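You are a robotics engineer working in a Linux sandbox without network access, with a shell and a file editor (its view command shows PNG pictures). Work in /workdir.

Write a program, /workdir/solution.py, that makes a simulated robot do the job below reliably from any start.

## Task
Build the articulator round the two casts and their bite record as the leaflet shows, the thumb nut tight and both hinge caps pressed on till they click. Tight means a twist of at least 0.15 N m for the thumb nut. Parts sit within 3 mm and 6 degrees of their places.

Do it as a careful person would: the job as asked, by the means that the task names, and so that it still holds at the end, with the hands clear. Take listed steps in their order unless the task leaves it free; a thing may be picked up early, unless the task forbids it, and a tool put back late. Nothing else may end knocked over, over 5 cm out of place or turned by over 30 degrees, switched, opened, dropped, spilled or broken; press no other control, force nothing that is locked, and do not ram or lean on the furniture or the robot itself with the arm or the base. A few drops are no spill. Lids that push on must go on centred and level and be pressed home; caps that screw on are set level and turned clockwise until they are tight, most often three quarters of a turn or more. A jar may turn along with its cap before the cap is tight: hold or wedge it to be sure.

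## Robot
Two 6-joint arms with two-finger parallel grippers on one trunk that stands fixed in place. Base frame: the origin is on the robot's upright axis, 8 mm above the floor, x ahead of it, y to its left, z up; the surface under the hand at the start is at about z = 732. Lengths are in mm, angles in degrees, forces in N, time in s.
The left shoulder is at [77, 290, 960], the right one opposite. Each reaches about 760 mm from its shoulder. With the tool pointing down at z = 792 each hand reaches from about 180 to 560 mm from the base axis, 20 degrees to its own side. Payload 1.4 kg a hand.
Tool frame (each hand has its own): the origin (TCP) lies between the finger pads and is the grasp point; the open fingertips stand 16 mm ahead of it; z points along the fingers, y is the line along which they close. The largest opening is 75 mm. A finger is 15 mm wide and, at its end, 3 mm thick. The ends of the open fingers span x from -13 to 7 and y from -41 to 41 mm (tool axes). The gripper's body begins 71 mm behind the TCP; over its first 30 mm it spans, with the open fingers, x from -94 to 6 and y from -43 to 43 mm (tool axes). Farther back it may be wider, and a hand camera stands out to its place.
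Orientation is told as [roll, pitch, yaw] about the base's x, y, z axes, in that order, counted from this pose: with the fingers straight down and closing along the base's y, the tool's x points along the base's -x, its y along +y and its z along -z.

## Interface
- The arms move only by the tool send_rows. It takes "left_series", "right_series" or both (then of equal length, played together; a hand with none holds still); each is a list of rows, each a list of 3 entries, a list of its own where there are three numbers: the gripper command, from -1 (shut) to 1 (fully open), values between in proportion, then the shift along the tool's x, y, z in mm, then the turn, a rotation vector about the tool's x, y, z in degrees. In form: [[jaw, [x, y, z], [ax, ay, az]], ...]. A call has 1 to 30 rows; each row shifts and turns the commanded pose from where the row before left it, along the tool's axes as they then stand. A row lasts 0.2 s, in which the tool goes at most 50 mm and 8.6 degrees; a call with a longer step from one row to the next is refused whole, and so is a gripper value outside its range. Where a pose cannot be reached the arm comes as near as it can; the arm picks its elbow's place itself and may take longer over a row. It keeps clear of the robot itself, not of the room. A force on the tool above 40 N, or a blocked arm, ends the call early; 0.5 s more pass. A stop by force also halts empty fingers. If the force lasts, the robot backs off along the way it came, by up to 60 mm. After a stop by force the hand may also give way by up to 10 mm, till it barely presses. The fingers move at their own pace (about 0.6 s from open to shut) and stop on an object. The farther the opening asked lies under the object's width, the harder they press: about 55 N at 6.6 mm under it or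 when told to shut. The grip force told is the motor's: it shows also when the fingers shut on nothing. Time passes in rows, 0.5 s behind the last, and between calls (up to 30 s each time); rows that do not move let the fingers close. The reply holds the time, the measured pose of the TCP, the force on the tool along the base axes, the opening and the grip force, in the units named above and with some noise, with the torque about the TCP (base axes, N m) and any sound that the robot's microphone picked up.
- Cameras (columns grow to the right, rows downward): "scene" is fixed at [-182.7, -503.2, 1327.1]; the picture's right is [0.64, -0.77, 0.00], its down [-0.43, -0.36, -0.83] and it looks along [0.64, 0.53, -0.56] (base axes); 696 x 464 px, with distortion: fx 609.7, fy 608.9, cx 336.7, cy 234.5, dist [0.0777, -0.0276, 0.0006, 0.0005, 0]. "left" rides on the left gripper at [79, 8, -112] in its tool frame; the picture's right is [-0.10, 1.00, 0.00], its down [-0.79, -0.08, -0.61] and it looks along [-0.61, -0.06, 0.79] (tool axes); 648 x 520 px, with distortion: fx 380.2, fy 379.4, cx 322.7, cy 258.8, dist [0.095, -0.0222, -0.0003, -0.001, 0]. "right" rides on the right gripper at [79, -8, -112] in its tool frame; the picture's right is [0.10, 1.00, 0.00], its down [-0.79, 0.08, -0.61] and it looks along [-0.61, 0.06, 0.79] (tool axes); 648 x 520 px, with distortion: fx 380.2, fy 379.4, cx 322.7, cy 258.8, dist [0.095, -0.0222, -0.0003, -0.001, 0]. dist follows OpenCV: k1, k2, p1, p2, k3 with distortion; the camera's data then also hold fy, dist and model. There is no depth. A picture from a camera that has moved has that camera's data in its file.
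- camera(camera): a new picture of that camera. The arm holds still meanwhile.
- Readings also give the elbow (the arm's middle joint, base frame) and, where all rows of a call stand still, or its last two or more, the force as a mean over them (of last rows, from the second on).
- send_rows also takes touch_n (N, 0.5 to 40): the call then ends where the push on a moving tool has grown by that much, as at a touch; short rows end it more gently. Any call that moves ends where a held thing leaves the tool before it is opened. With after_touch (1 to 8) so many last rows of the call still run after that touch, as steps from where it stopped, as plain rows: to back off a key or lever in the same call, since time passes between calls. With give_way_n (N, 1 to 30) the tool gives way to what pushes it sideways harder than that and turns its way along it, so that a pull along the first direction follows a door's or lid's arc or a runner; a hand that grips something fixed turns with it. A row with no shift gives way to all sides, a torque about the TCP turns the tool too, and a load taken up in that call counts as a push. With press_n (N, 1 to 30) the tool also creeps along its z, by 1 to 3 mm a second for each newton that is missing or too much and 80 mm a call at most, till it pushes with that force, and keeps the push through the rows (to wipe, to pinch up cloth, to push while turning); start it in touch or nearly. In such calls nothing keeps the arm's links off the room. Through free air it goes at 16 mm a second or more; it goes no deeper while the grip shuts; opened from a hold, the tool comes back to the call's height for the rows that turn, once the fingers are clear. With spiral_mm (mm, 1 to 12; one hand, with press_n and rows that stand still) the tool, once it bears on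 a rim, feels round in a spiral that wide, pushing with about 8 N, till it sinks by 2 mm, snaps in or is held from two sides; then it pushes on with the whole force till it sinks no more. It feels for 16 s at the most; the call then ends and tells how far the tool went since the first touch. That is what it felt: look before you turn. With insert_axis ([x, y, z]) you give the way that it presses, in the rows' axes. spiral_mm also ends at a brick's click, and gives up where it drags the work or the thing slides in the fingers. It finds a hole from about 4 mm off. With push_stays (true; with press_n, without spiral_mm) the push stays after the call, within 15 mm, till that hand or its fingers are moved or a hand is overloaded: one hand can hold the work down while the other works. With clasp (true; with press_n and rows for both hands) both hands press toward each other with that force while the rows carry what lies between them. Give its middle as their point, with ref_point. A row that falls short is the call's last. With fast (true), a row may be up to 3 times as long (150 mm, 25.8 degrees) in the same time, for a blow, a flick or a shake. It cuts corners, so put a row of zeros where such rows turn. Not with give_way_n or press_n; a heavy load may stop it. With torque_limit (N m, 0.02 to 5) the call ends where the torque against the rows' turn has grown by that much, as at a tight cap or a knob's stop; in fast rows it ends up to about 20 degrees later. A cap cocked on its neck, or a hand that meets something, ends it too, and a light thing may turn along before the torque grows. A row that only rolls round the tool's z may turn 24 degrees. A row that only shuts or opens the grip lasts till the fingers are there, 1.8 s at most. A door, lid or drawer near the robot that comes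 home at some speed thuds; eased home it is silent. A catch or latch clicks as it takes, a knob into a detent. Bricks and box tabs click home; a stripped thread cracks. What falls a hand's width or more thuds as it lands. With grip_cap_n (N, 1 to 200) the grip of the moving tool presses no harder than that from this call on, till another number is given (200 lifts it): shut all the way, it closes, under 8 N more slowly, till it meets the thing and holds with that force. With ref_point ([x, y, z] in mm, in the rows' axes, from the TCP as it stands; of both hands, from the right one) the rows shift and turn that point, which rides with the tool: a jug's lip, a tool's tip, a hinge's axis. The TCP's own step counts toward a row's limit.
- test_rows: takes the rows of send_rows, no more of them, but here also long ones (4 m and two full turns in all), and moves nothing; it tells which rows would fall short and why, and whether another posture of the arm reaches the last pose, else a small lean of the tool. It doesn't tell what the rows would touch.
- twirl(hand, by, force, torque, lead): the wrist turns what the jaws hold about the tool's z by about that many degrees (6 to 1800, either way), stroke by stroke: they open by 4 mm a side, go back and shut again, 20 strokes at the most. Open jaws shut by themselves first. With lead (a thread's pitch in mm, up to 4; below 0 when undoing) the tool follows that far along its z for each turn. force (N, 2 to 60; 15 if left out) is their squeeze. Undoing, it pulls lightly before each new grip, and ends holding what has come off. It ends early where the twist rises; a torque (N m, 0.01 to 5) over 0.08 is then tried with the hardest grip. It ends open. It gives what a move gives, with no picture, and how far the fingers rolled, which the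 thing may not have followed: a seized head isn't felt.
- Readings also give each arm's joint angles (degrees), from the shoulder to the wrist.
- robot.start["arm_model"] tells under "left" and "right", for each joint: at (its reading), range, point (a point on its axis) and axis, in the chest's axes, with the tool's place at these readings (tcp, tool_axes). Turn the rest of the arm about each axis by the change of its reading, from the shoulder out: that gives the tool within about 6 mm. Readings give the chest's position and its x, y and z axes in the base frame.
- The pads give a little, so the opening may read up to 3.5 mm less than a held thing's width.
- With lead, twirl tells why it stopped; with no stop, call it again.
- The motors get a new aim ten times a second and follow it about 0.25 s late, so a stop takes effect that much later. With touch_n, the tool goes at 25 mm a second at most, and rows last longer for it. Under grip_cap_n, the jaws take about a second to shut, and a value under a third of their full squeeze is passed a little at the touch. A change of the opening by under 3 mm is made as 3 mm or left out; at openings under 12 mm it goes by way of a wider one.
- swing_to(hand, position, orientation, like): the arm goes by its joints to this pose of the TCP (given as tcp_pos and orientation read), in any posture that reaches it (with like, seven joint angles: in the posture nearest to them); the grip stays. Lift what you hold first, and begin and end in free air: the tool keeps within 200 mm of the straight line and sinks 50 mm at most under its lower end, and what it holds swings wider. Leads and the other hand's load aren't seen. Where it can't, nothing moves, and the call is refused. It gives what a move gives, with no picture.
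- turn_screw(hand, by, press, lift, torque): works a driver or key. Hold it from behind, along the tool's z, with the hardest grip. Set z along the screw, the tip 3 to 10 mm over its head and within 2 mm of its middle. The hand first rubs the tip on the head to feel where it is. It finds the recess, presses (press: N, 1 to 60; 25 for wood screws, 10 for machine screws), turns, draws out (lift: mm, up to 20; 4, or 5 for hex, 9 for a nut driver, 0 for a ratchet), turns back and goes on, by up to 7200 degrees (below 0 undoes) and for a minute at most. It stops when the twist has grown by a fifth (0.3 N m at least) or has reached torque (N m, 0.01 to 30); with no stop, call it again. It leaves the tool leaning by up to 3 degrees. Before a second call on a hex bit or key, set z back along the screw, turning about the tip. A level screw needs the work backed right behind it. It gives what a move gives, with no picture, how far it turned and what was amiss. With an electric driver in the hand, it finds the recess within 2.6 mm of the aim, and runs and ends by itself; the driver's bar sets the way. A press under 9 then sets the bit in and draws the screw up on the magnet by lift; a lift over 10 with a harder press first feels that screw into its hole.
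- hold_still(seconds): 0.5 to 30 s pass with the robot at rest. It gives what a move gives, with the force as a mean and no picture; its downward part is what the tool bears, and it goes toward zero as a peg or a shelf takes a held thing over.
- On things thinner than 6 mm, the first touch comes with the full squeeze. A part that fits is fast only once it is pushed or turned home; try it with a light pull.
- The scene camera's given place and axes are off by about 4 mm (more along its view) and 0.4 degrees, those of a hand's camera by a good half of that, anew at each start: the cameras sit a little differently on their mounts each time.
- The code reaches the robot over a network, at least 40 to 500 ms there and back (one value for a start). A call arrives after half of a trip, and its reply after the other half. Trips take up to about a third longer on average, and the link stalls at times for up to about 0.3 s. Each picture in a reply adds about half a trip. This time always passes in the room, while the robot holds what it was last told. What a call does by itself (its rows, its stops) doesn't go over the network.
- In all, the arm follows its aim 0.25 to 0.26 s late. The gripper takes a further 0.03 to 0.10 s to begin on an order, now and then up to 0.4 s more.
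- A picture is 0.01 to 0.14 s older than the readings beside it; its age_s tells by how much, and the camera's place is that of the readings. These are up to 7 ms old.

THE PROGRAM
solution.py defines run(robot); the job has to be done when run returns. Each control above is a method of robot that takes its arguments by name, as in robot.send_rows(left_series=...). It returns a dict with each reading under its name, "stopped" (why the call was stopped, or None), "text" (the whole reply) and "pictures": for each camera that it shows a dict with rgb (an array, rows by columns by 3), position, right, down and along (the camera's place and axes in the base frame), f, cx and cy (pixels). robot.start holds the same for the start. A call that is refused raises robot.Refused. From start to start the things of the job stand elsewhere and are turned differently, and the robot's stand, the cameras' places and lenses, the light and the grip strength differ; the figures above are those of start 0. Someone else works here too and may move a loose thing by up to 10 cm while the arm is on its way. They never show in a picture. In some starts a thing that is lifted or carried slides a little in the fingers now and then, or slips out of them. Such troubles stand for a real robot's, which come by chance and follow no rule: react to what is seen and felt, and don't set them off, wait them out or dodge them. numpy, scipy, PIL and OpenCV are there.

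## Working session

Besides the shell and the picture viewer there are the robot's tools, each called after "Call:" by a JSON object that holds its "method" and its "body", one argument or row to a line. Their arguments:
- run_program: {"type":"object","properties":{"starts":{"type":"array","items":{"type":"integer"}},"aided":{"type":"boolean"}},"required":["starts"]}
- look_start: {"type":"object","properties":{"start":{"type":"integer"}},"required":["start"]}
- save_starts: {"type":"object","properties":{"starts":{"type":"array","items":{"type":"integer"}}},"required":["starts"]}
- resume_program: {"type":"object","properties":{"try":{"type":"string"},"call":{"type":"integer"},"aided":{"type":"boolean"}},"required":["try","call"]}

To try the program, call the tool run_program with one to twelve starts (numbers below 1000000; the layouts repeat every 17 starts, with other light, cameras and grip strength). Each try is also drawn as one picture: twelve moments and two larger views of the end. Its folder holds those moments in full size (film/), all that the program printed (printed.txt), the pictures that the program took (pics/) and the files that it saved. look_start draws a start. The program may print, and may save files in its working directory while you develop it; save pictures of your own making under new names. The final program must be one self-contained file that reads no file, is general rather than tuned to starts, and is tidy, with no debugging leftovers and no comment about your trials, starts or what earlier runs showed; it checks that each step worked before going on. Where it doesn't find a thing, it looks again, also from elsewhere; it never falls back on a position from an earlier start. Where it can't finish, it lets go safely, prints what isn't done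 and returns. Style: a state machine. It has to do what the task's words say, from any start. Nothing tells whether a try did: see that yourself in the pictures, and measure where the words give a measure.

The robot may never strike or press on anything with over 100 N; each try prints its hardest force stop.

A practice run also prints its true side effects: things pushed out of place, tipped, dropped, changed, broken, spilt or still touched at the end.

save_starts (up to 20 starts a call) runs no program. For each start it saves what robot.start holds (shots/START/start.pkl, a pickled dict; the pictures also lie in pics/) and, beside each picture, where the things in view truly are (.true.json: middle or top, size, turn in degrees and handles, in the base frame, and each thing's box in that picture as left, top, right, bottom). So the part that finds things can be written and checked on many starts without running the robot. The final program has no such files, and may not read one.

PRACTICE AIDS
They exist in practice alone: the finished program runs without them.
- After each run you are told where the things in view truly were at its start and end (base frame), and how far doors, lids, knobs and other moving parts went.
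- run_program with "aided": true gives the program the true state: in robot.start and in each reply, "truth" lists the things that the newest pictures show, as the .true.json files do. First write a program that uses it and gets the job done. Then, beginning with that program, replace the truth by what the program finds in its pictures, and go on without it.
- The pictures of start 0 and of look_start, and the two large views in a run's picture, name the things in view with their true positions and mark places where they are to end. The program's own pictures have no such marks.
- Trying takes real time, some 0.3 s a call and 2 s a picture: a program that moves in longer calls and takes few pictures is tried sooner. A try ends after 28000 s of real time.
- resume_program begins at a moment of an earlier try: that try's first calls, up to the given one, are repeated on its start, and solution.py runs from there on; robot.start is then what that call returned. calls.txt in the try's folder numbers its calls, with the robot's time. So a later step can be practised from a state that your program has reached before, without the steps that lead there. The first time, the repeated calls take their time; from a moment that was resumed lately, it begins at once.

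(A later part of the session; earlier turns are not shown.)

View /tmp/sc0.png

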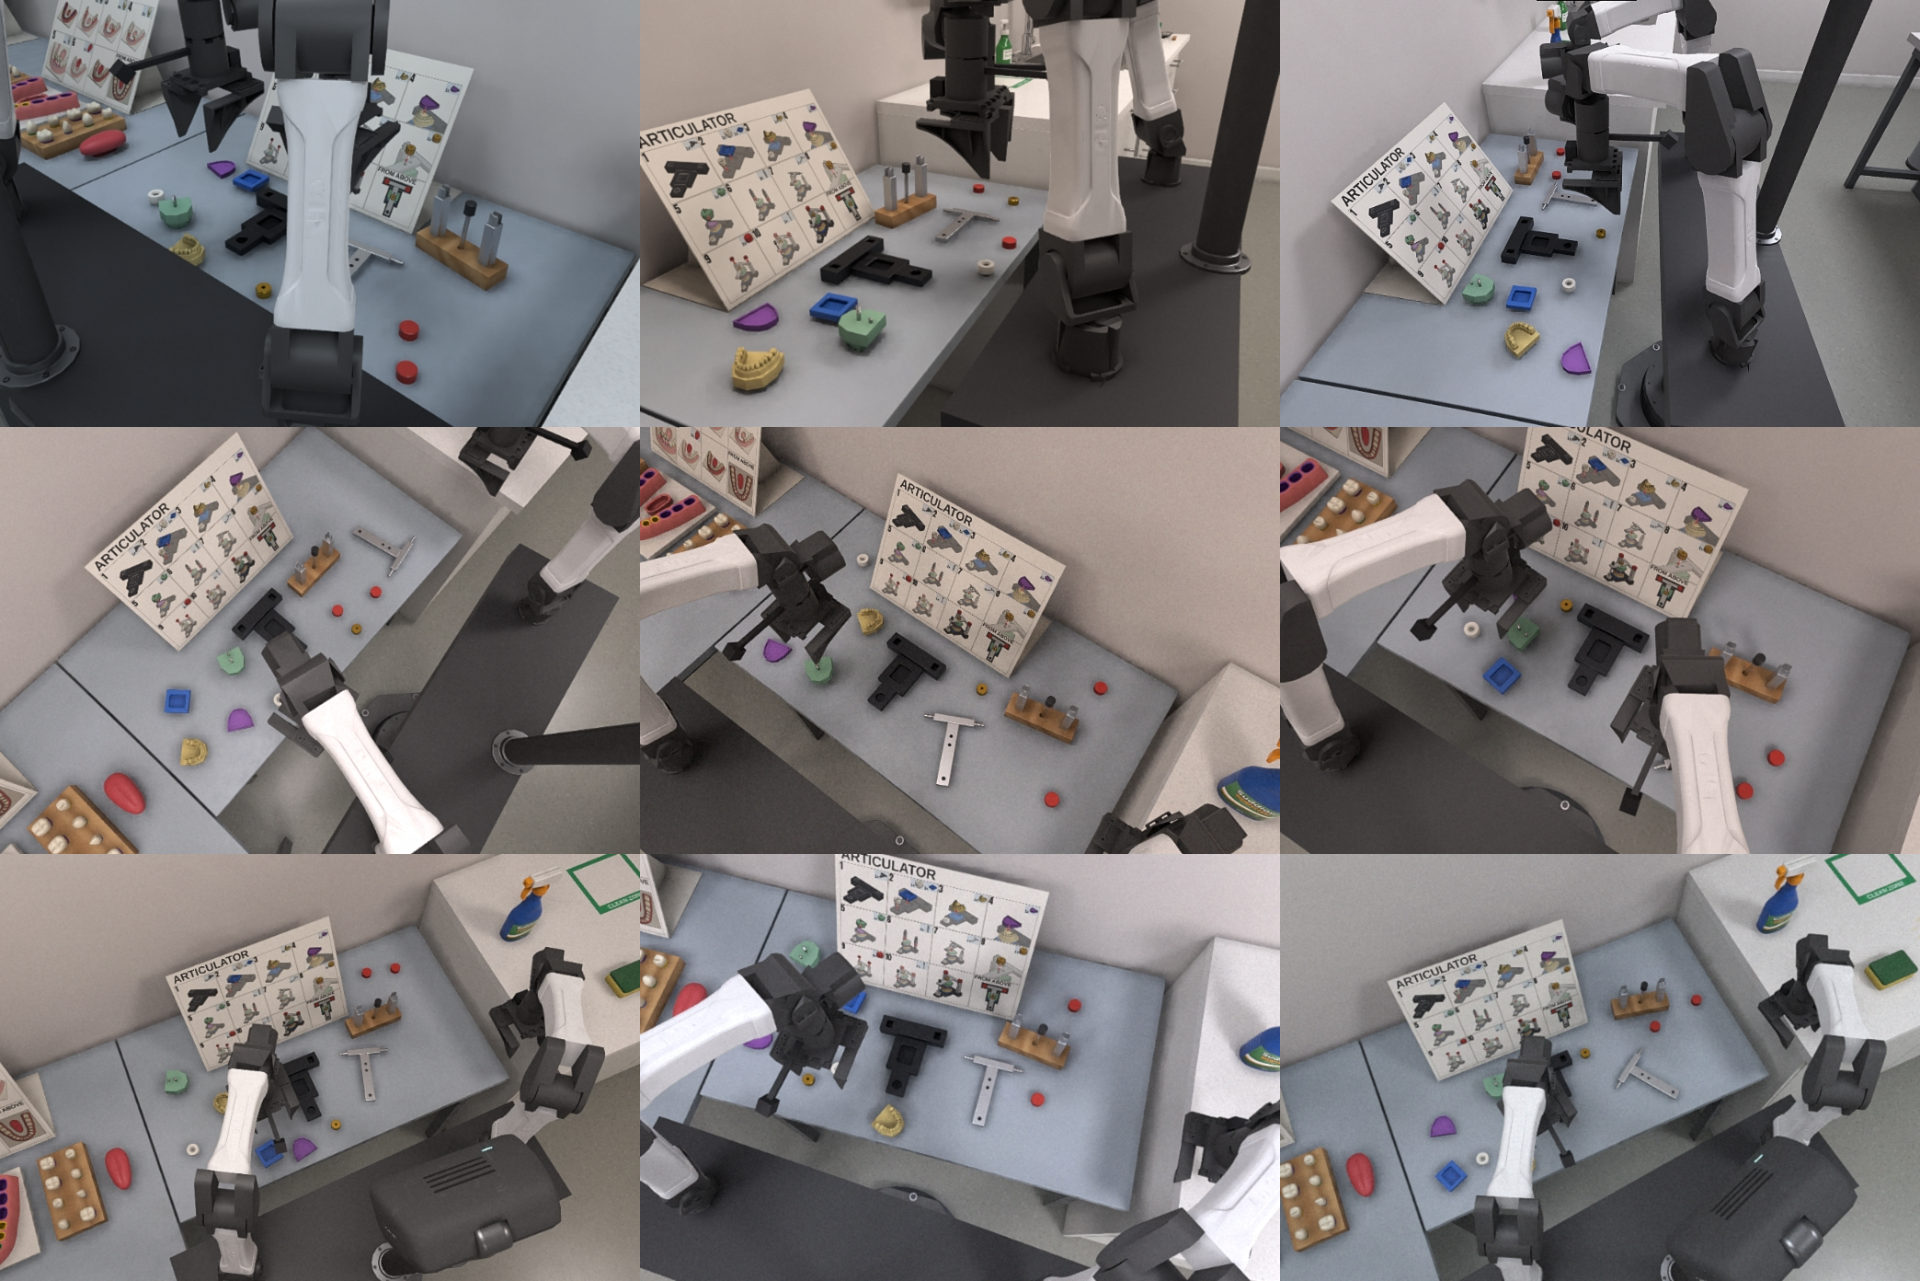

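View /tmp/sc1.png

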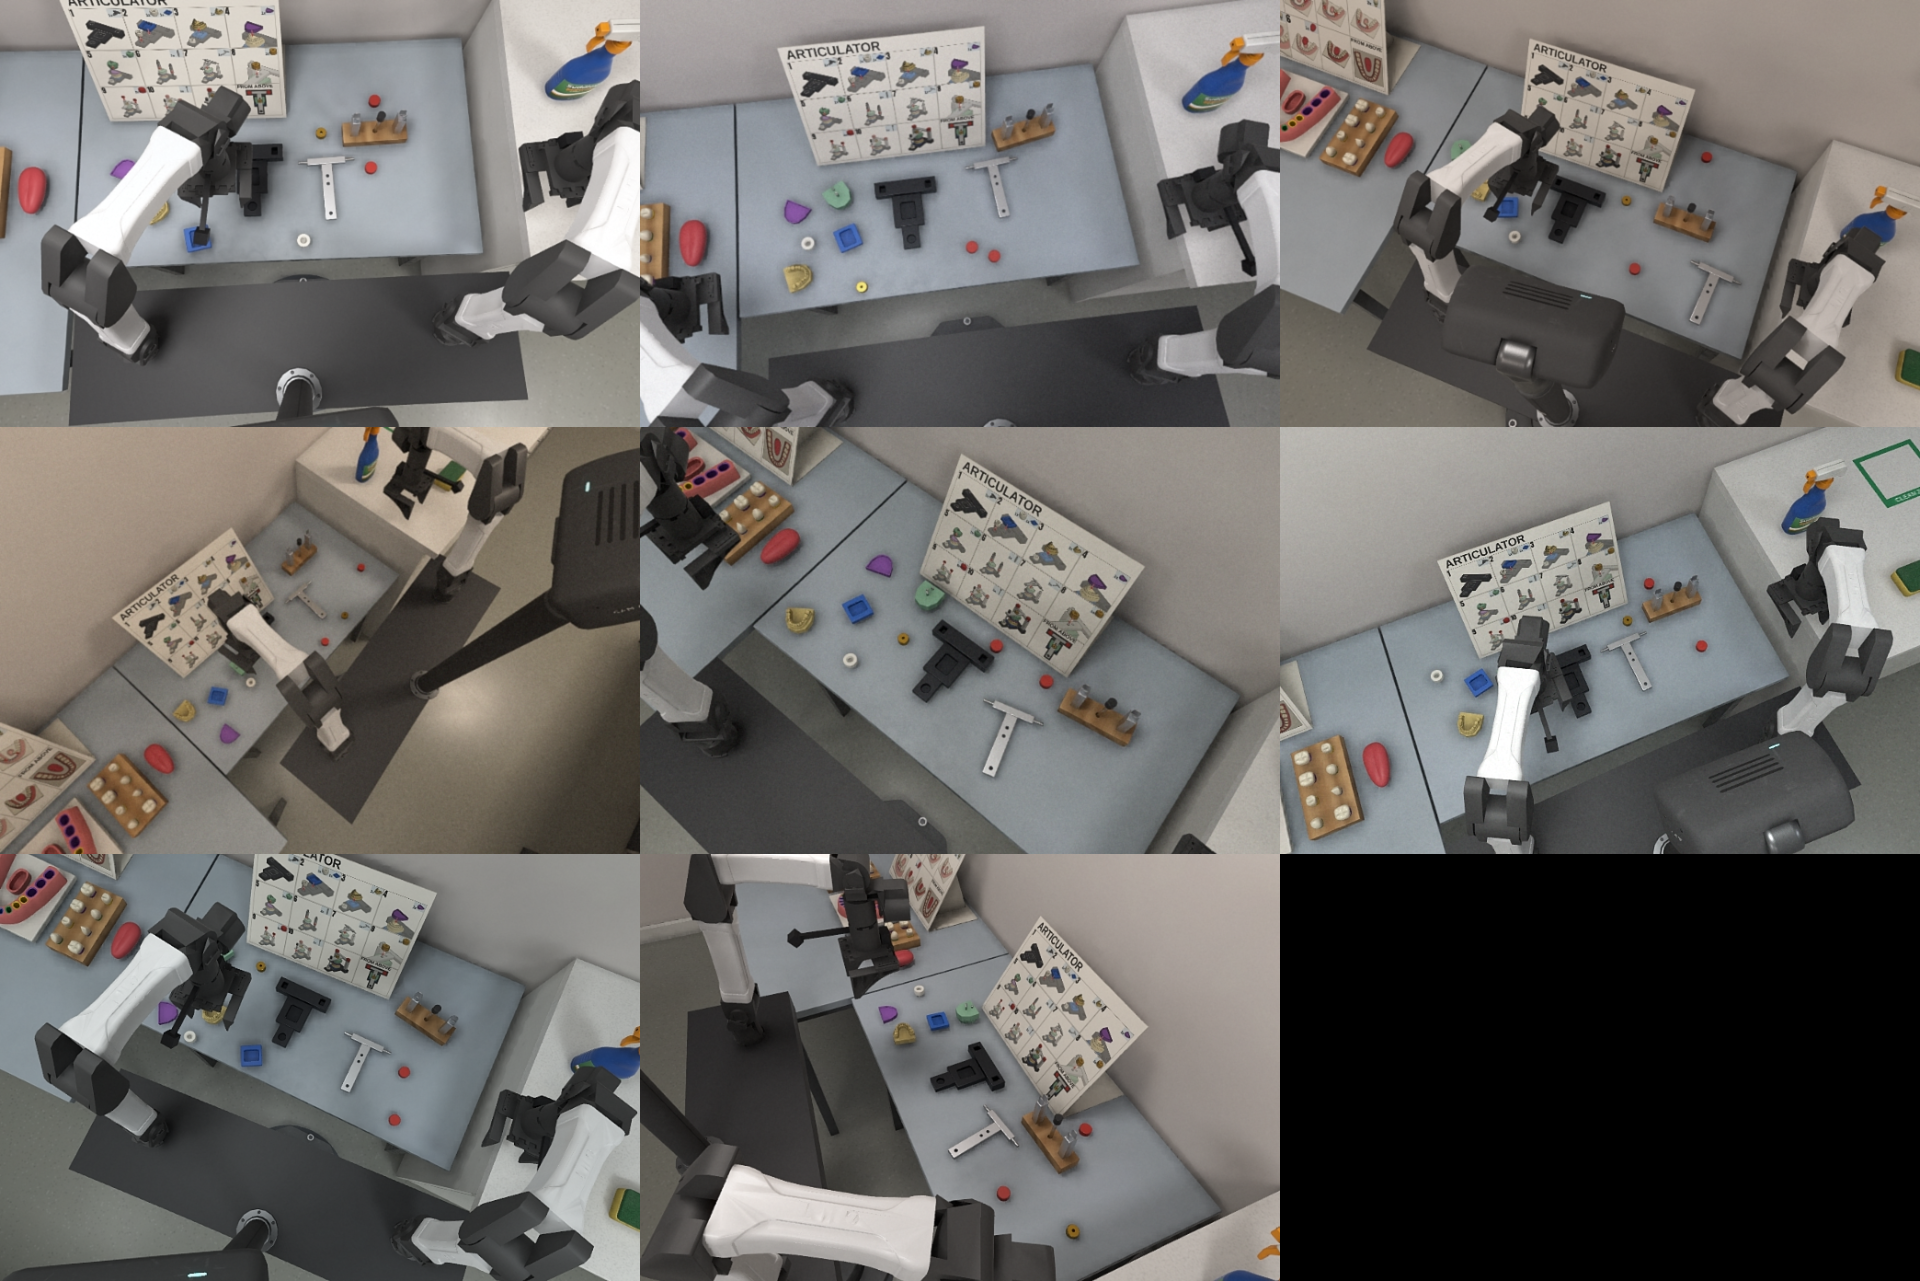

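```bash
mkdir -p /workdir/dev; cd /workdir; cat > dev/base0.py <<'E'
import numpy as np, cv2, pickle, time
from scipy.spatial.transform import Rotation as Rot
R0=np.diag([-1.,1.,-1.])
def rpy2R(o): return Rot.from_euler('xyz',o,degrees=True).as_matrix()@R0
def R2rpy(R): return Rot.from_matrix(R@R0).as_euler('xyz',degrees=True)
class X:
    def __init__(s,robot):
        s.r=robot; s.last=robot.start; s.jaw={'left':1,'right':1}; s.log=[]
    def pose(s,h): return np.array(s.last[h+'_tcp_pos']),rpy2R(s.last[h+'_orientation'])
    def rec(s,tag,rep):
        s.log.append((tag,rep))
        if 'left_tcp_pos' in rep: s.last=rep
        return rep
    def rows(s,h,p,R,step=40,astep=8):
        p0,Ra=s.pose(h); rv=Rot.from_matrix(Ra.T@R).as_rotvec()
        n=int(max(1,np.ceil(np.linalg.norm(p-p0)/step),np.ceil(np.degrees(np.linalg.norm(rv))/astep)))
        out=[]
        for i in range(n):
            Ri=Ra@Rot.from_rotvec(rv*i/n).as_matrix()
            out.append([s.jaw[h],(Ri.T@(p-p0)/n).tolist(),np.degrees(rv/n).tolist()])
        return out
    def go(s,h,p,o,tag='',**k):
        p=np.array(p,float); R=rpy2R(o) if np.ndim(o)==1 else o
        rep=s.rec(tag,s.r.send_rows(**{h+'_series':s.rows(h,p,R)},**k))
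        print(tag,h,'want',np.round(p,1),np.round(R2rpy(R),1),'got',rep[h+'_tcp_pos'],rep[h+'_orientation'],rep[h+'_ft_force'],rep['stopped'],rep['clock'],list(rep.get('pictures',{})))
        return rep
    def cam(s,c,tag=''): return s.rec(tag,s.r.camera(camera=c))
    def save(s): pickle.dump(s.log,open('log.pkl','wb'))
E
cat dev/base0.py > solution.py; cat >> solution.py <<'E'
def run(robot):
    x=X(robot)
    print([k for k in dir(robot) if not k.startswith('_')])
    print(robot.start.get('truth'))
    r=x.go('right',[300,-250,1000],[0,0,0]); print(r['text']); print(r.keys())
    r=x.cam('left'); print(r['text']); print(r.keys())
    for z,xx in ((1075,590),(990,545),(905,505)):
        for y in ((235,140,50,-45) if z!=990 else (-45,50,140,235)):
            r=x.go('left',[xx,y,z],[0,-45,0]); x.cam('left')
    print(r['text'])
    x.go('left',[350,200,1000],[0,0,0])
    print(robot.test_rows(left_series=[[1,[-400,0,200],[0,0,0]]]))
    for i in range(3):
        r=robot.send_rows(left_series=[[1,[0,0,0],[0,0,0]]]); print(r['clock'],r['left_tcp_pos'],r['left_orientation'],r['left_ft_force'])
    for i in range(8):
        r=robot.send_rows(left_series=[[1,[0,1,0],[0,0,0]]]); print(r['clock'],r['left_tcp_pos'],r['left_orientation'],r['left_ft_force'])
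    for i in range(8):
        r=robot.send_rows(left_series=[[1,[0,-1,0],[0,0,0]]]); print(r['clock'],r['left_tcp_pos'],r['left_orientation'],r['left_ft_force'])
    print(robot.hold_still(seconds=1)['text'])
    x.save()
E
```

```text
(no output)
```

Call:
{"method": "run_program", "body": {
  "starts": [0],
  "aided": true
}}

```text
start 0: the program ran to its end; ended at 37 s after 48 calls; force stops 0; side effects: none; picture: runs/003_start0/film.png
truly, at the start (base frame, mm): incisal table middle [336.0, 327.0, 743.0], turned -77.0 degrees; mounting plate middle [498.0, 230.0, 742.0], turned -176.0 degrees; yellow lower cast middle [255.0, 137.0, 752.0], turned 17.0 degrees; bite record middle [508.0, 323.0, 738.0], turned 77.0 degrees; green upper cast middle [317.0, 241.0, 763.0], turned -35.0 degrees; fork post middle [555.0, -164.0, 799.0], turned -102.0 degrees; fork post middle [534.0, -262.0, 799.0], turned -102.0 degrees; articulator arm middle [400.0, -92.0, 738.0], turned -83.0 degrees; incisal pin middle [545.0, -215.0, 795.0], turned -102.0 degrees; hinge cap middle [350.0, -237.0, 740.0], turned 122.0 degrees; hinge cap middle [283.0, -275.0, 740.0], turned 169.0 degrees; thumb nut middle [278.0, -18.0, 739.0], turned 134.0 degrees; articulator frame middle [402.0, 94.0, 746.0], turned -90.0 degrees; post stand middle [545.0, -213.0, 747.0], turned -102.0 degrees; articulator leaflet middle [653.0, 95.0, 865.0], turned -90.0 degrees
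truly, at the end (base frame, mm): incisal table middle [336.0, 327.0, 743.0], turned -77.0 degrees; mounting plate middle [498.0, 230.0, 742.0], turned -176.0 degrees; yellow lower cast middle [255.0, 137.0, 752.0], turned 17.0 degrees; bite record middle [508.0, 323.0, 738.0], turned 77.0 degrees; green upper cast middle [317.0, 241.0, 763.0], turned -35.0 degrees; fork post middle [555.0, -164.0, 799.0], turned -102.0 degrees; fork post middle [534.0, -262.0, 799.0], turned -102.0 degrees; articulator arm middle [400.0, -92.0, 738.0], turned -83.0 degrees; incisal pin middle [545.0, -215.0, 795.0], turned -102.0 degrees; hinge cap middle [350.0, -237.0, 740.0], turned 122.0 degrees; hinge cap middle [283.0, -275.0, 740.0], turned 169.0 degrees; thumb nut middle [278.0, -18.0, 739.0], turned 134.0 degrees; articulator frame middle [402.0, 94.0, 746.0], turned -90.0 degrees; post stand middle [545.0, -213.0, 747.0], turned -102.0 degrees; articulator leaflet middle [653.0, 95.0, 865.0], turned -90.0 degrees
747.0]}, {'name': 'thumb nut', 'centre': [278.0, -18.0, 739.0], 'size': [24.0, 24.0, 14.0], 'yaw': 134.0, 'tilt': 0, 'foot_top_z': [732.0, 746.0]}, {'name': 'articulator frame', 'centre': [402.0, 94.0, 746.0], 'size': [148.0, 168.0, 28.0], 'yaw': -90.0, 'tilt': 0, 'foot_top_z': [732.0, 760.0]}, {'name': 'post stand', 'centre': [545.0, -213.0, 747.0], 'size': [150.0, 50.0, 30.0], 'yaw': -102.0, 'tilt': 0, 'foot_top_z': [732.0, 762.0]}, {'name': 'articulator leaflet', 'centre': [653.0, 95.0, 865.0], 'size': [420.0, 193.0, 265.0], 'yaw': -90.0, 'tilt': 0, 'foot_top_z': [732.0, 998.0]}], 'pictures': {}}
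21.4 [348.0, 198.1, 998.3] [2.1, 0.9, 1.5] [2.2, -0.1, 0.8]
22.2 [348.0, 198.1, 998.3] [2.1, 0.9, 1.5] [0.5, -0.9, 0.2]
22.9 [348.0, 198.1, 998.3] [2.1, 0.9, 1.5] [2.6, -1.2, 0.7]
23.7 [347.6, 198.6, 998.4] [2.1, 1.0, 1.4] [0.9, -0.4, -0.5]
24.5 [347.1, 198.8, 998.6] [2.1, 1.1, 1.2] [1.5, -0.5, 1.3]
25.3 [347.4, 200.1, 998.5] [2.2, 1.2, 1.2] [2.0, -1.7, -0.4]
26.1 [347.7, 201.4, 998.4] [2.2, 1.2, 1.2] [0.9, -0.7, 0.9]
26.9 [348.3, 202.8, 998.5] [2.2, 1.2, 1.2] [1.5, -1.2, -0.1]
27.6 [348.5, 203.2, 998.5] [2.2, 1.2, 1.2] [2.5, -0.7, 1.0]
28.4 [348.3, 203.6, 998.3] [2.2, 1.2, 1.2] [2.1, -0.8, -0.2]
29.2 [348.6, 205.0, 998.6] [2.1, 1.2, 1.2] [2.6, -0.8, 1.1]
30.0 [348.6, 205.0, 998.6] [2.1, 1.2, 1.2] [1.8, -2.1, 1.6]
30.8 [348.5, 204.8, 998.6] [2.1, 1.2, 1.2] [3.0, -1.0, 0.7]
31.5 [348.4, 204.6, 998.6] [2.1, 1.2, 1.1] [1.2, -0.6, -0.2]
32.3 [348.3, 204.2, 998.6] [2.1, 1.2, 1.1] [2.3, -0.4, -0.9]
33.1 [348.1, 203.7, 998.6] [2.1, 1.2, 1.0] [1.5, -0.7, 0.2]
33.9 [348.2, 203.7, 998.5] [2.1, 1.2, 1.0] [1.5, -0.3, 0.1]
34.7 [348.0, 203.6, 998.6] [2.2, 1.3, 0.9] [0.8, -0.2, -0.3]
35.4 [347.9, 203.6, 998.6] [2.2, 1.3, 0.9] [0.8, 0.0, 0.2]
clock: 37.0
left_tcp_pos: [347.9, 203.6, 998.6]
left_orientation: [2.2, 1.3, 0.9]
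left_ft_force: [0.2, -0.3, -0.3]
left_mean force: [0.89, -0.03, -0.3]
left_torque: [0.01, -0.04, 0.01]
left_finger_gap: 75.0
left_grip_force: 0.1
left_joint angles: [16.9, 18.2, 0.0, 79.4, 84.2, 91.7, 17.8]
left_elbow: [158.1, 270.0, 1211.1]
right_tcp_pos: [302.5, -250.7, 999.2]
right_orientation: [-0.4, -0.4, -0.3]
right_ft_force: [1.5, -0.1, 1.4]
right_mean force: [1.84, 0.43, 0.97]
right_torque: [-0.03, -0.06, -0.04]
right_finger_gap: 75.0
right_grip_force: 0.1
right_joint angles: [10.0, 3.8, 0.0, 96.2, 79.6, 90.5, 10.3]
right_elbow: [96.9, -293.1, 1223.0]
chest position: [0.3, -0.1, 959.9]
chest axes: [[1.0, 0.0, 0.0], [0.0, 1.0, 0.0], [0.0, 0.0, 1.0]]
```

```bash
cd /workdir; ls runs/003_start0 runs/003_start0/pics | head -70; cut -c1-420 runs/003_start0/printed.txt | head -100 | grep -v -E "^(left|right)_|^chest"; head -5 runs/003_start0/calls.txt | cut -c1-300
```

```text
runs/003_start0:
calls.txt
film
film.png
log.pkl
pics
printed.txt
solution.py

runs/003_start0/pics:
000_left.json
000_left.png
000_right.json
000_right.png
000_scene.json
000_scene.png
002_left.json
002_left.png
004_left.json
004_left.png
007_left.json
007_left.png
009_left.json
009_left.png
011_left.json
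011_left.png
013_left.json
013_left.png
016_left.json
016_left.png
018_left.json
018_left.png
020_left.json
020_left.png
022_left.json
022_left.png
025_left.json
025_left.png
027_left.json
027_left.png
029_left.json
029_left.png
['Refused', 'start']
[{'name': 'incisal table', 'centre': [336.0, 327.0, 743.0], 'size': [30.0, 30.0, 22.0], 'yaw': -77.0, 'tilt': 0, 'foot_top_z': [732.0, 754.0]}, {'name': 'mounting plate', 'centre': [498.0, 230.0, 742.0], 'size': [54.0, 54.0, 20.0], 'yaw': -176.0, 'tilt': 0, 'foot_top_z': [732.0, 752.0]}, {'name': 'yellow lower cast', 'centre': [255.0, 137.0, 752.0], 'size': [58.0, 57.0, 40.0], 'yaw': 17.0, 'tilt': 0, 'foot_top_z': [7
 right want [ 300. -250. 1000.] [0. 0. 0.] got [304.3, -248.8, 999.2] [-0.4, -0.8, -1.7] [2.1, 0.1, 1.7] None 1.4 []
clock: 1.4
right joints allow a turn about the tool's z of: [110.0, -130.0]
dict_keys(['stopped', 'text', 'clock', 'left_tcp_pos', 'left_orientation', 'left_ft_force', 'left_torque', 'left_finger_gap', 'left_grip_force', 'left_joint angles', 'left_elbow', 'right_tcp_pos', 'right_orientation', 'right_ft_force', 'right_torque', 'right_finger_gap', 'right_grip_force', 'right_joint angles', 'right_elbow', "right joints allow a turn about the tool's z of", 'chest position', 'chest axes', 'truth',
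taken
dict_keys(['stopped', 'text', 'taken', 'truth', 'pictures'])
 left want [ 590.  235. 1075.] [  0. -45.   0.] got [582.5, 233.5, 1075.8] [-0.4, -44.1, 0.8] [-3.7, 0.1, -2.4] None 3.9 []
 left want [ 590.  140. 1075.] [  0. -45.   0.] got [599.4, 138.4, 1088.3] [-1.0, -48.0, -1.4] [-3.7, 0.9, -1.6] None 5.2 []
 left want [ 590.   50. 1075.] [  0. -45.   0.] got [598.7, 131.2, 1081.1] [-0.2, -46.9, -0.6] [-1.7, 2.1, -0.7] None 6.2 []
 left want [ 590.  -45. 1075.] [  0. -45.   0.] got [596.9, 126.6, 1081.9] [-0.5, -46.9, -0.3] [-1.3, 0.5, -0.1] None 7.1 []
 left want [545. -45. 990.] [  0. -45.   0.] got [540.7, -40.3, 990.6] [-0.5, -44.3, -0.3] [-2.3, 1.9, 0.4] None 9.1 []
 left want [545.  50. 990.] [  0. -45.   0.] got [538.9, 58.4, 967.7] [3.9, -42.2, -0.3] [2.4, -1.5, 1.0] None 10.4 []
 left want [545. 140. 990.] [  0. -45.   0.] got [551.1, 138.7, 995.1] [-1.1, -45.8, 1.3] [3.9, -0.4, 1.1] None 11.7 []
 left want [545. 235. 990.] [  0. -45.   0.] got [548.5, 234.9, 985.8] [-0.9, -44.6, 0.8] [1.8, -0.4, 1.5] None 13.0 []
 left want [505. 235. 905.] [  0. -45.   0.] got [496.2, 238.7, 897.5] [-0.3, -42.4, -1.2] [2.3, -0.1, -0.3] None 14.3 []
 left want [505. 140. 905.] [  0. -45.   0.] got [512.5, 132.4, 926.9] [-1.3, -49.9, -1.5] [-2.6, 1.2, -0.6] None 15.6 []
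 left want [505.  50. 905.] [  0. -45.   0.] got [510.6, 50.1, 905.5] [-0.6, -45.4, 0.9] [-3.3, 1.6, -0.8] None 16.9 []
 left want [505. -45. 905.] [  0. -45.   0.] got [507.7, -49.0, 904.6] [-1.0, -45.1, 1.0] [-2.5, 2.4, -0.1] None 18.2 []
clock: 18.2
left joints allow a turn about the tool's z of: [160.0, -80.0]
 left want [ 350.  200. 1000.] [0. 0. 0.] got [353.9, 197.6, 997.0] [2.6, -0.7, 2.6] [1.4, -0.3, 1.5] None 20.5 []
{'stopped': None, 'text': 'left hand would fall short: row 1 (row 1: joint 4 at its end (1 is at the shoulder); short by 298.0 mm and 0.0 degrees; no clear posture reaches the last pose from here)', 'left hand would fall short': 'row 1 (row 1: joint 4 at its end (1 is at the shoulder); short by 298.0 mm and 0.0 degrees; no clear posture reaches the last pose from here)', 'truth': [{'name': 'incisal table', 'centre': 
21.4 [348.0, 198.1, 998.3] [2.1, 0.9, 1.5] [2.2, -0.1, 0.8]
22.2 [348.0, 198.1, 998.3] [2.1, 0.9, 1.5] [0.5, -0.9, 0.2]
22.9 [348.0, 198.1, 998.3] [2.1, 0.9, 1.5] [2.6, -1.2, 0.7]
23.7 [347.6, 198.6, 998.4] [2.1, 1.0, 1.4] [0.9, -0.4, -0.5]
24.5 [347.1, 198.8, 998.6] [2.1, 1.1, 1.2] [1.5, -0.5, 1.3]
25.3 [347.4, 200.1, 998.5] [2.2, 1.2, 1.2] [2.0, -1.7, -0.4]
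26.1 [347.7, 201.4, 998.4] [2.2, 1.2, 1.2] [0.9, -0.7, 0.9]
26.9 [348.3, 202.8, 998.5] [2.2, 1.2, 1.2] [1.5, -1.2, -0.1]
27.6 [348.5, 203.2, 998.5] [2.2, 1.2, 1.2] [2.5, -0.7, 1.0]
28.4 [348.3, 203.6, 998.3] [2.2, 1.2, 1.2] [2.1, -0.8, -0.2]
29.2 [348.6, 205.0, 998.6] [2.1, 1.2, 1.2] [2.6, -0.8, 1.1]
30.0 [348.6, 205.0, 998.6] [2.1, 1.2, 1.2] [1.8, -2.1, 1.6]
30.8 [348.5, 204.8, 998.6] [2.1, 1.2, 1.2] [3.0, -1.0, 0.7]
31.5 [348.4, 204.6, 998.6] [2.1, 1.2, 1.1] [1.2, -0.6, -0.2]
32.3 [348.3, 204.2, 998.6] [2.1, 1.2, 1.1] [2.3, -0.4, -0.9]
33.1 [348.1, 203.7, 998.6] [2.1, 1.2, 1.0] [1.5, -0.7, 0.2]
33.9 [348.2, 203.7, 998.5] [2.1, 1.2, 1.0] [1.5, -0.3, 0.1]
34.7 [348.0, 203.6, 998.6] [2.2, 1.3, 0.9] [0.8, -0.2, -0.3]
35.4 [347.9, 203.6, 998.6] [2.2, 1.3, 0.9] [0.8, 0.0, 0.2]
clock: 37.0
1 1.4 s send_rows
2 1.5 s camera
3 3.9 s send_rows
4 4.0 s camera
5 5.2 s send_rows
```

```bash
cd /workdir; cat > dev/mont.py <<'E'
import sys,cv2,numpy as np,glob,os
# usage: mont.py out cols scale [flip] [crop=x0,y0,x1,y1] files...
out=sys.argv[1];cols=int(sys.argv[2]);sc=float(sys.argv[3]);a=sys.argv[4:]
flip='flip' in a;crop=[x for x in a if x.startswith('crop=')];fs=[x for x in a if x!='flip' and not x.startswith('crop=')]
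ims=[]
for f in fs:
    im=cv2.imread(f)
    if crop:
        x0,y0,x1,y1=map(int,crop[0][5:].split(','));im=im[y0:y1,x0:x1]
    if flip: im=im[::-1,::-1]
    im=cv2.resize(im,None,fx=sc,fy=sc,interpolation=cv2.INTER_CUBIC if sc>1 else cv2.INTER_AREA)
    if ims and im.shape!=ims[0].shape: im=cv2.resize(im,ims[0].shape[1::-1])
    cv2.putText(im,os.path.basename(f)[:-4],(3,14),0,0.5,(0,255,255),1);ims.append(im)
while len(ims)%cols: ims.append(ims[0]*0)
cv2.imwrite(out,np.vstack([np.hstack(ims[i:i+cols]) for i in range(0,len(ims),cols)]))
E
cd runs/003_start0/pics; python3 /workdir/dev/mont.py /tmp/m.png 3 0.8 flip 004_left.png 007_left.png 011_left.png 013_left.png 016_left.png 018_left.png 020_left.png 022_left.png 025_left.png 027_left.png 029_left.png
```

```text
(no output)
```

View /tmp/m.png

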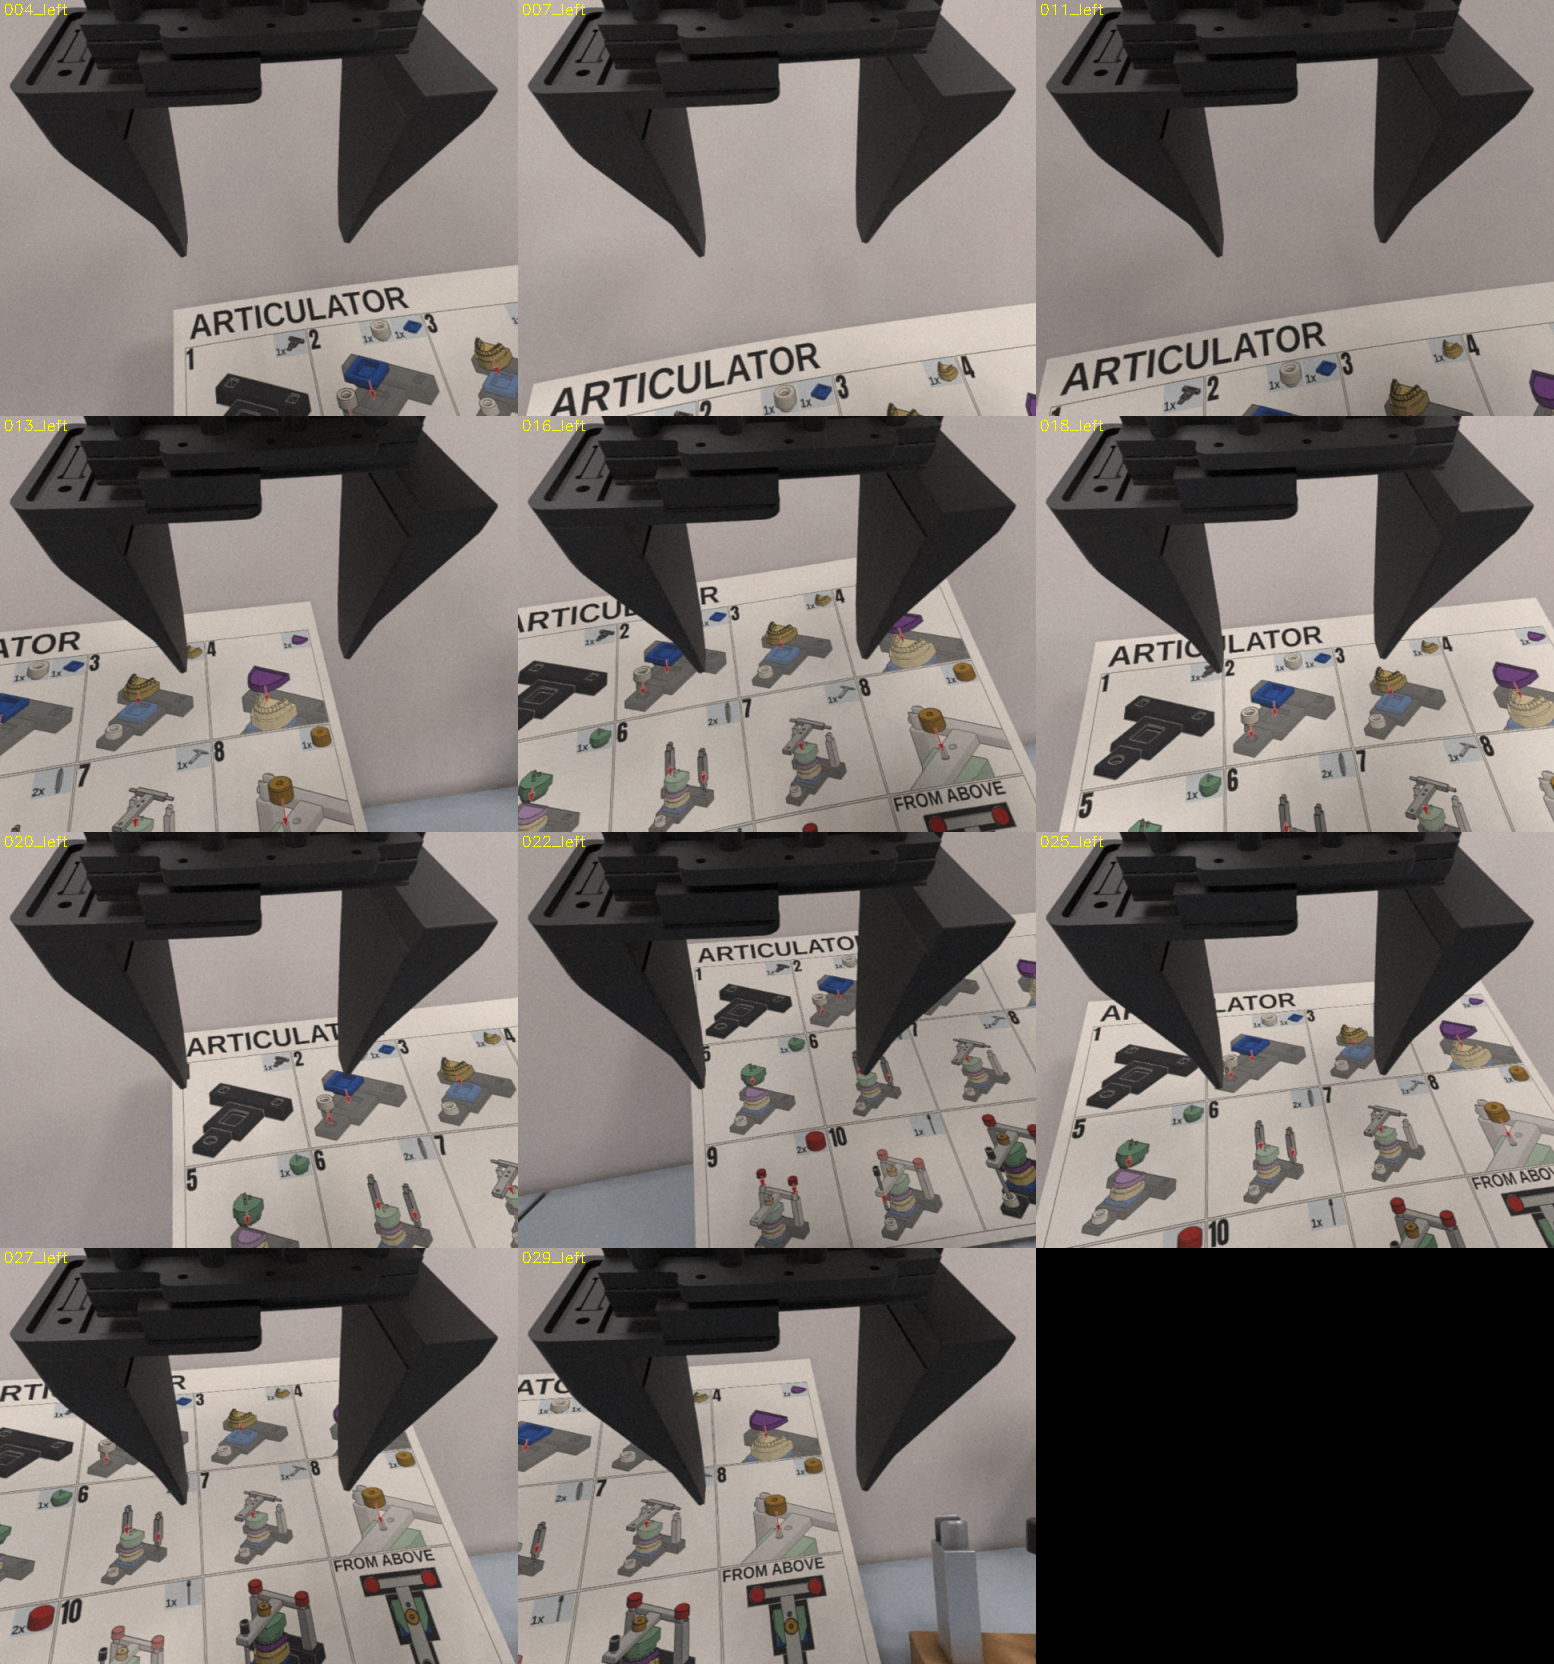

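```bash
cd /workdir
cat > dev/base0.py <<'E'
import numpy as np, cv2, pickle, time
from scipy.spatial.transform import Rotation as Rot
R0=np.diag([-1.,1.,-1.])
def rpy2R(o): return Rot.from_euler('xyz',o,degrees=True).as_matrix()@R0
def R2rpy(R): return Rot.from_matrix(R@R0).as_euler('xyz',degrees=True)
class X:
    def __init__(s,robot):
        s.r=robot; s.last=robot.start; s.jaw={'left':1,'right':1}; s.log=[('start',robot.start,None)]
        s.cmd={h:s.pose(h) for h in ('left','right')}
    def pose(s,h): return np.array(s.last[h+'_tcp_pos']),rpy2R(s.last[h+'_orientation'])
    def rec(s,tag,rep):
        s.log.append((tag,rep,dict(s.cmd)))
        if 'left_tcp_pos' in rep: s.last=rep
        return rep
    def rows(s,h,p,R,step=40,astep=8):
        p0,Ra=s.cmd[h]; rv=Rot.from_matrix(Ra.T@R).as_rotvec()
        n=int(max(1,np.ceil(np.linalg.norm(p-p0)/step),np.ceil(np.degrees(np.linalg.norm(rv))/astep)))
        out=[]
        for i in range(n):
            Ri=Ra@Rot.from_rotvec(rv*i/n).as_matrix()
            out.append([s.jaw[h],(Ri.T@(p-p0)/n).tolist(),np.degrees(rv/n).tolist()])
        return out
    def go(s,h,p,o,tag='',step=40,still=2,**k):
        p=np.array(p,float); R=rpy2R(o) if np.ndim(o)==1 else o
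        rows=s.rows(h,p,R,step)+[[s.jaw[h],[0,0,0],[0,0,0]]]*still
        s.cmd[h]=(p,R)
        for i in range(0,len(rows),30):
            rep=s.rec(tag,s.r.send_rows(**{h+'_series':rows[i:i+30]},**k))
        extra={k:v for k,v in rep.items() if not k.startswith(('left_','right_','chest','left joints','right joints')) and k not in('text','truth','pictures','stopped','clock')}
        print(tag,h,'want',np.round(p,1),np.round(R2rpy(R),1),'d',np.round(rep[h+'_tcp_pos']-p,1),np.round(rep[h+'_orientation']-R2rpy(R),1),rep[h+'_ft_force'],rep[h+'_finger_gap'],rep['stopped'],rep['clock'],extra or '')
        return rep
    def cam(s,c,tag=''): return s.rec(tag,s.r.camera(camera=c))
    def save(s): pickle.dump(s.log,open('log.pkl','wb'))
E
cat dev/base0.py > solution.py; cat >> solution.py <<'E'
def run(robot):
    x=X(robot)
    T={}
    for t in robot.start['truth']: T.setdefault(t['name'],[]).append(np.array(t['centre']))
    x.go('right',[300,-280,1000],[0,0,0])
    for z in (960,890,820):
        xx=556+(z-732)*0.53-40
        for y in ((245,145,45,-55) if z!=890 else (-55,45,145,245)):
            x.go('left',[xx,y,z+5],[0,-35 if z>900 else -20,-10 if y<100 else 0],'leaf'); x.cam('left','leaf')
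    x.go('left',[400,100,920],[0,0,0])
    def orbit(h,name,c,dz,yaws):
        for yaw in yaws:
            u=np.array([np.cos(np.radians(yaw)),np.sin(np.radians(yaw)),0])
            x.go(h,c+[0,0,dz]-u*(dz*0.45),[0,0,yaw],name); x.cam(h,name)
        x.go(h,c+[0,0,dz+60],[0,0,0],name)
    f=T['articulator frame'][0]
    for dx in (-50,0,60):
        x.go('left',f+[dx,0,50],[0,0,0],'frame'); x.cam('left','frame')
    x.go('left',f+[60,0,120],[0,0,0],'frame'); x.cam('left','frame')
    for n,dz in (('yellow lower cast',50),('green upper cast',58),('incisal table',60),('bite record',40),('mounting plate',40)):
        x.go('left',T[n][0]+[0,0,dz+60],[0,0,-100],n)
        orbit('left',n,T[n][0],dz,(-100,-45,10,70))
    x.go('left',[300,300,1000],[0,0,0])
    for n,dz in (('thumb nut',35),('articulator arm',40),('hinge cap',35),('fork post',85),('incisal pin',85)):
        x.go('right',x.cmd['right'][0]*[1,1,0]+[0,0,930],[0,0,-50],n)
        x.go('right',T[n][0]+[0,0,dz+60],[0,0,-50],n)
        orbit('right',n,T[n][0],dz,(-50,0,50,100))
    x.go('right',[420,-200,900],[0,-30,0],'stand'); x.cam('right','stand')
    x.go('right',[480,-205,850],[0,-50,0],'stand'); x.cam('right','stand')
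    x.go('right',[490,-205,880],[0,-70,0],'stand'); x.cam('right','stand')
    x.go('right',[420,-200,950],[0,-30,0],'stand')
    x.save()
E
```

```text
(no output)
```

Call:
{"method": "run_program", "body": {
  "starts": [0],
  "aided": true
}}

```text
start 0: the program ran to its end; ended at 189 s after 147 calls; force stops 0; side effects: none; picture: runs/004_start0/film.png
truly, at the start (base frame, mm): incisal table middle [336.0, 327.0, 743.0], turned -77.0 degrees; mounting plate middle [498.0, 230.0, 742.0], turned -176.0 degrees; yellow lower cast middle [255.0, 137.0, 752.0], turned 17.0 degrees; bite record middle [508.0, 323.0, 738.0], turned 77.0 degrees; green upper cast middle [317.0, 241.0, 763.0], turned -35.0 degrees; fork post middle [555.0, -164.0, 799.0], turned -102.0 degrees; fork post middle [534.0, -262.0, 799.0], turned -102.0 degrees; articulator arm middle [400.0, -92.0, 738.0], turned -83.0 degrees; incisal pin middle [545.0, -215.0, 795.0], turned -102.0 degrees; hinge cap middle [350.0, -237.0, 740.0], turned 122.0 degrees; hinge cap middle [283.0, -275.0, 740.0], turned 169.0 degrees; thumb nut middle [278.0, -18.0, 739.0], turned 134.0 degrees; articulator frame middle [402.0, 94.0, 746.0], turned -90.0 degrees; post stand middle [545.0, -213.0, 747.0], turned -102.0 degrees; articulator leaflet middle [653.0, 95.0, 865.0], turned -90.0 degrees
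truly, at the end (base frame, mm): incisal table middle [336.0, 327.0, 743.0], turned -77.0 degrees; mounting plate middle [498.0, 230.0, 742.0], turned -176.0 degrees; yellow lower cast middle [255.0, 137.0, 752.0], turned 17.0 degrees; bite record middle [508.0, 323.0, 738.0], turned 77.0 degrees; green upper cast middle [317.0, 241.0, 763.0], turned -35.0 degrees; fork post middle [556.0, -159.0, 799.0], turned -101.0 degrees; fork post middle [538.0, -257.0, 799.0], turned -101.0 degrees; articulator arm middle [400.0, -92.0, 738.0], turned -83.0 degrees; incisal pin middle [550.0, -206.0, 795.0], turned -100.0 degrees; hinge cap middle [350.0, -237.0, 740.0], turned 122.0 degrees; hinge cap middle [283.0, -275.0, 740.0], turned 169.0 degrees; post stand middle [547.0, -209.0, 747.0], turned -101.0 degrees; articulator frame middle [402.0, 94.0, 746.0], turned -90.0 degrees; model tongue middle [392.0, 590.0, 754.0], turned -90.0 degrees
 -50.] d [-57.6 -22.9 -15. ] [-1.3  0.3  0.5] [4.1, 1.5, -0.1] 75.0 None 155.6 
fork post right want [ 516.8 -164.   884. ] [0. 0. 0.] d [-55.9 -23.2 -11.3] [-0.4  0.4 -1.2] [1.0, -0.1, -0.2] 75.0 None 158.1 
fork post right want [ 530.4 -193.3  884. ] [ 0.  0. 50.] d [-57.4 -24.  -12.8] [ 0.1  0.8 -1.1] [2.6, 1.1, -0.6] 75.0 None 160.7 
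fork post right want [ 561.6 -201.7  884. ] [  0.   0. 100.] d [-57.4 -22.2 -14.4] [ 1.   0.5 -1. ] [5.2, 0.9, 0.3] 75.0 None 163.2 
fork post right want [ 555. -164.  944.] [0. 0. 0.] d [-55.  -33.8 -23.8] [-1.  -1.6 36.1] [0.1, -0.6, 0.3] 75.0 None 165.7 {'right hand out of reach, approached as far as the arm can': 'row 9 (row 9: joint 4 at its end (1 is at the shoulder); short by 4.0 mm and 4.0 degrees)'}
incisal pin right want [ 555. -164.  930.] [  0.   0. -50.] d [-59.  -33.2 -38.4] [-0.7  0.7 35.6] [5.7, 0.5, 0.6] 75.0 None 168.1 
incisal pin right want [ 545. -215.  940.] [  0.   0. -50.] d [-31.4 -18.2 -24.7] [ 0.4 -2.  33.9] [-4.5, 0.0, -0.3] 75.0 None 169.1 {'right hand out of reach, approached as far as the arm can': 'row 2 (row 2: joint 4 at its end (1 is at the shoulder); short by 16.0 mm and 0.0 degrees)'}
incisal pin right want [ 520.4 -185.7  880. ] [  0.   0. -50.] d [-45.7 -41.5 -41.4] [-0.6  0.6 34.9] [4.0, -0.4, 0.0] 75.0 None 170.5 
incisal pin right want [ 506.8 -215.   880. ] [0. 0. 0.] d [-27.6 -41.9 -41.9] [-0.1  0.6 33.3] [4.5, 0.9, -0.4] 75.0 None 173.0 
incisal pin right want [ 520.4 -244.3  880. ] [ 0.  0. 50.] d [-13.3 -30.2 -37.8] [ 0.2  0.9 33.3] [2.9, 0.3, 0.2] 75.0 None 175.5 
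incisal pin right want [ 551.6 -252.7  880. ] [  0.   0. 100.] d [-18.6 -11.3 -41.3] [ 1.   0.1 25.8] [3.2, -1.0, 0.3] 75.0 None 177.6 {'right hand out of reach, approached as far as the arm can': 'row 7 (row 7: joint 6 at its end (1 is at the shoulder); short by 4.0 mm and 7.0 degrees)'}
incisal pin right want [ 545. -215.  940.] [0. 0. 0.] d [-33.8 -11.7 -26.1] [-1.1 -1.9 28.7] [-3.6, -0.5, -0.8] 75.0 None 181.3 
stand right want [ 420. -200.  900.] [  0. -30.   0.] d [-26.8 -72.4 -34.9] [-0.3  0.5 27. ] [2.6, 0.2, -0.7] 75.0 None 183.1 
stand right want [ 480. -205.  850.] [  0. -50.   0.] d [-28.3 -43.7 -27.1] [-1.9 -0.4 29.2] [-0.1, 0.1, 0.6] 75.0 None 184.8 
stand right want [ 490. -205.  880.] [  0. -70.   0.] d [-27.2 -40.1 -27.6] [-3.2 -0.8 30.4] [1.0, -0.2, 1.5] 75.0 None 186.5 
stand right want [ 420. -200.  950.] [  0. -30.   0.] d [-27.9 -73.2 -36.3] [ 0.6 -0.9 26.5] [-1.4, -0.4, -0.7] 75.0 None 188.8
```

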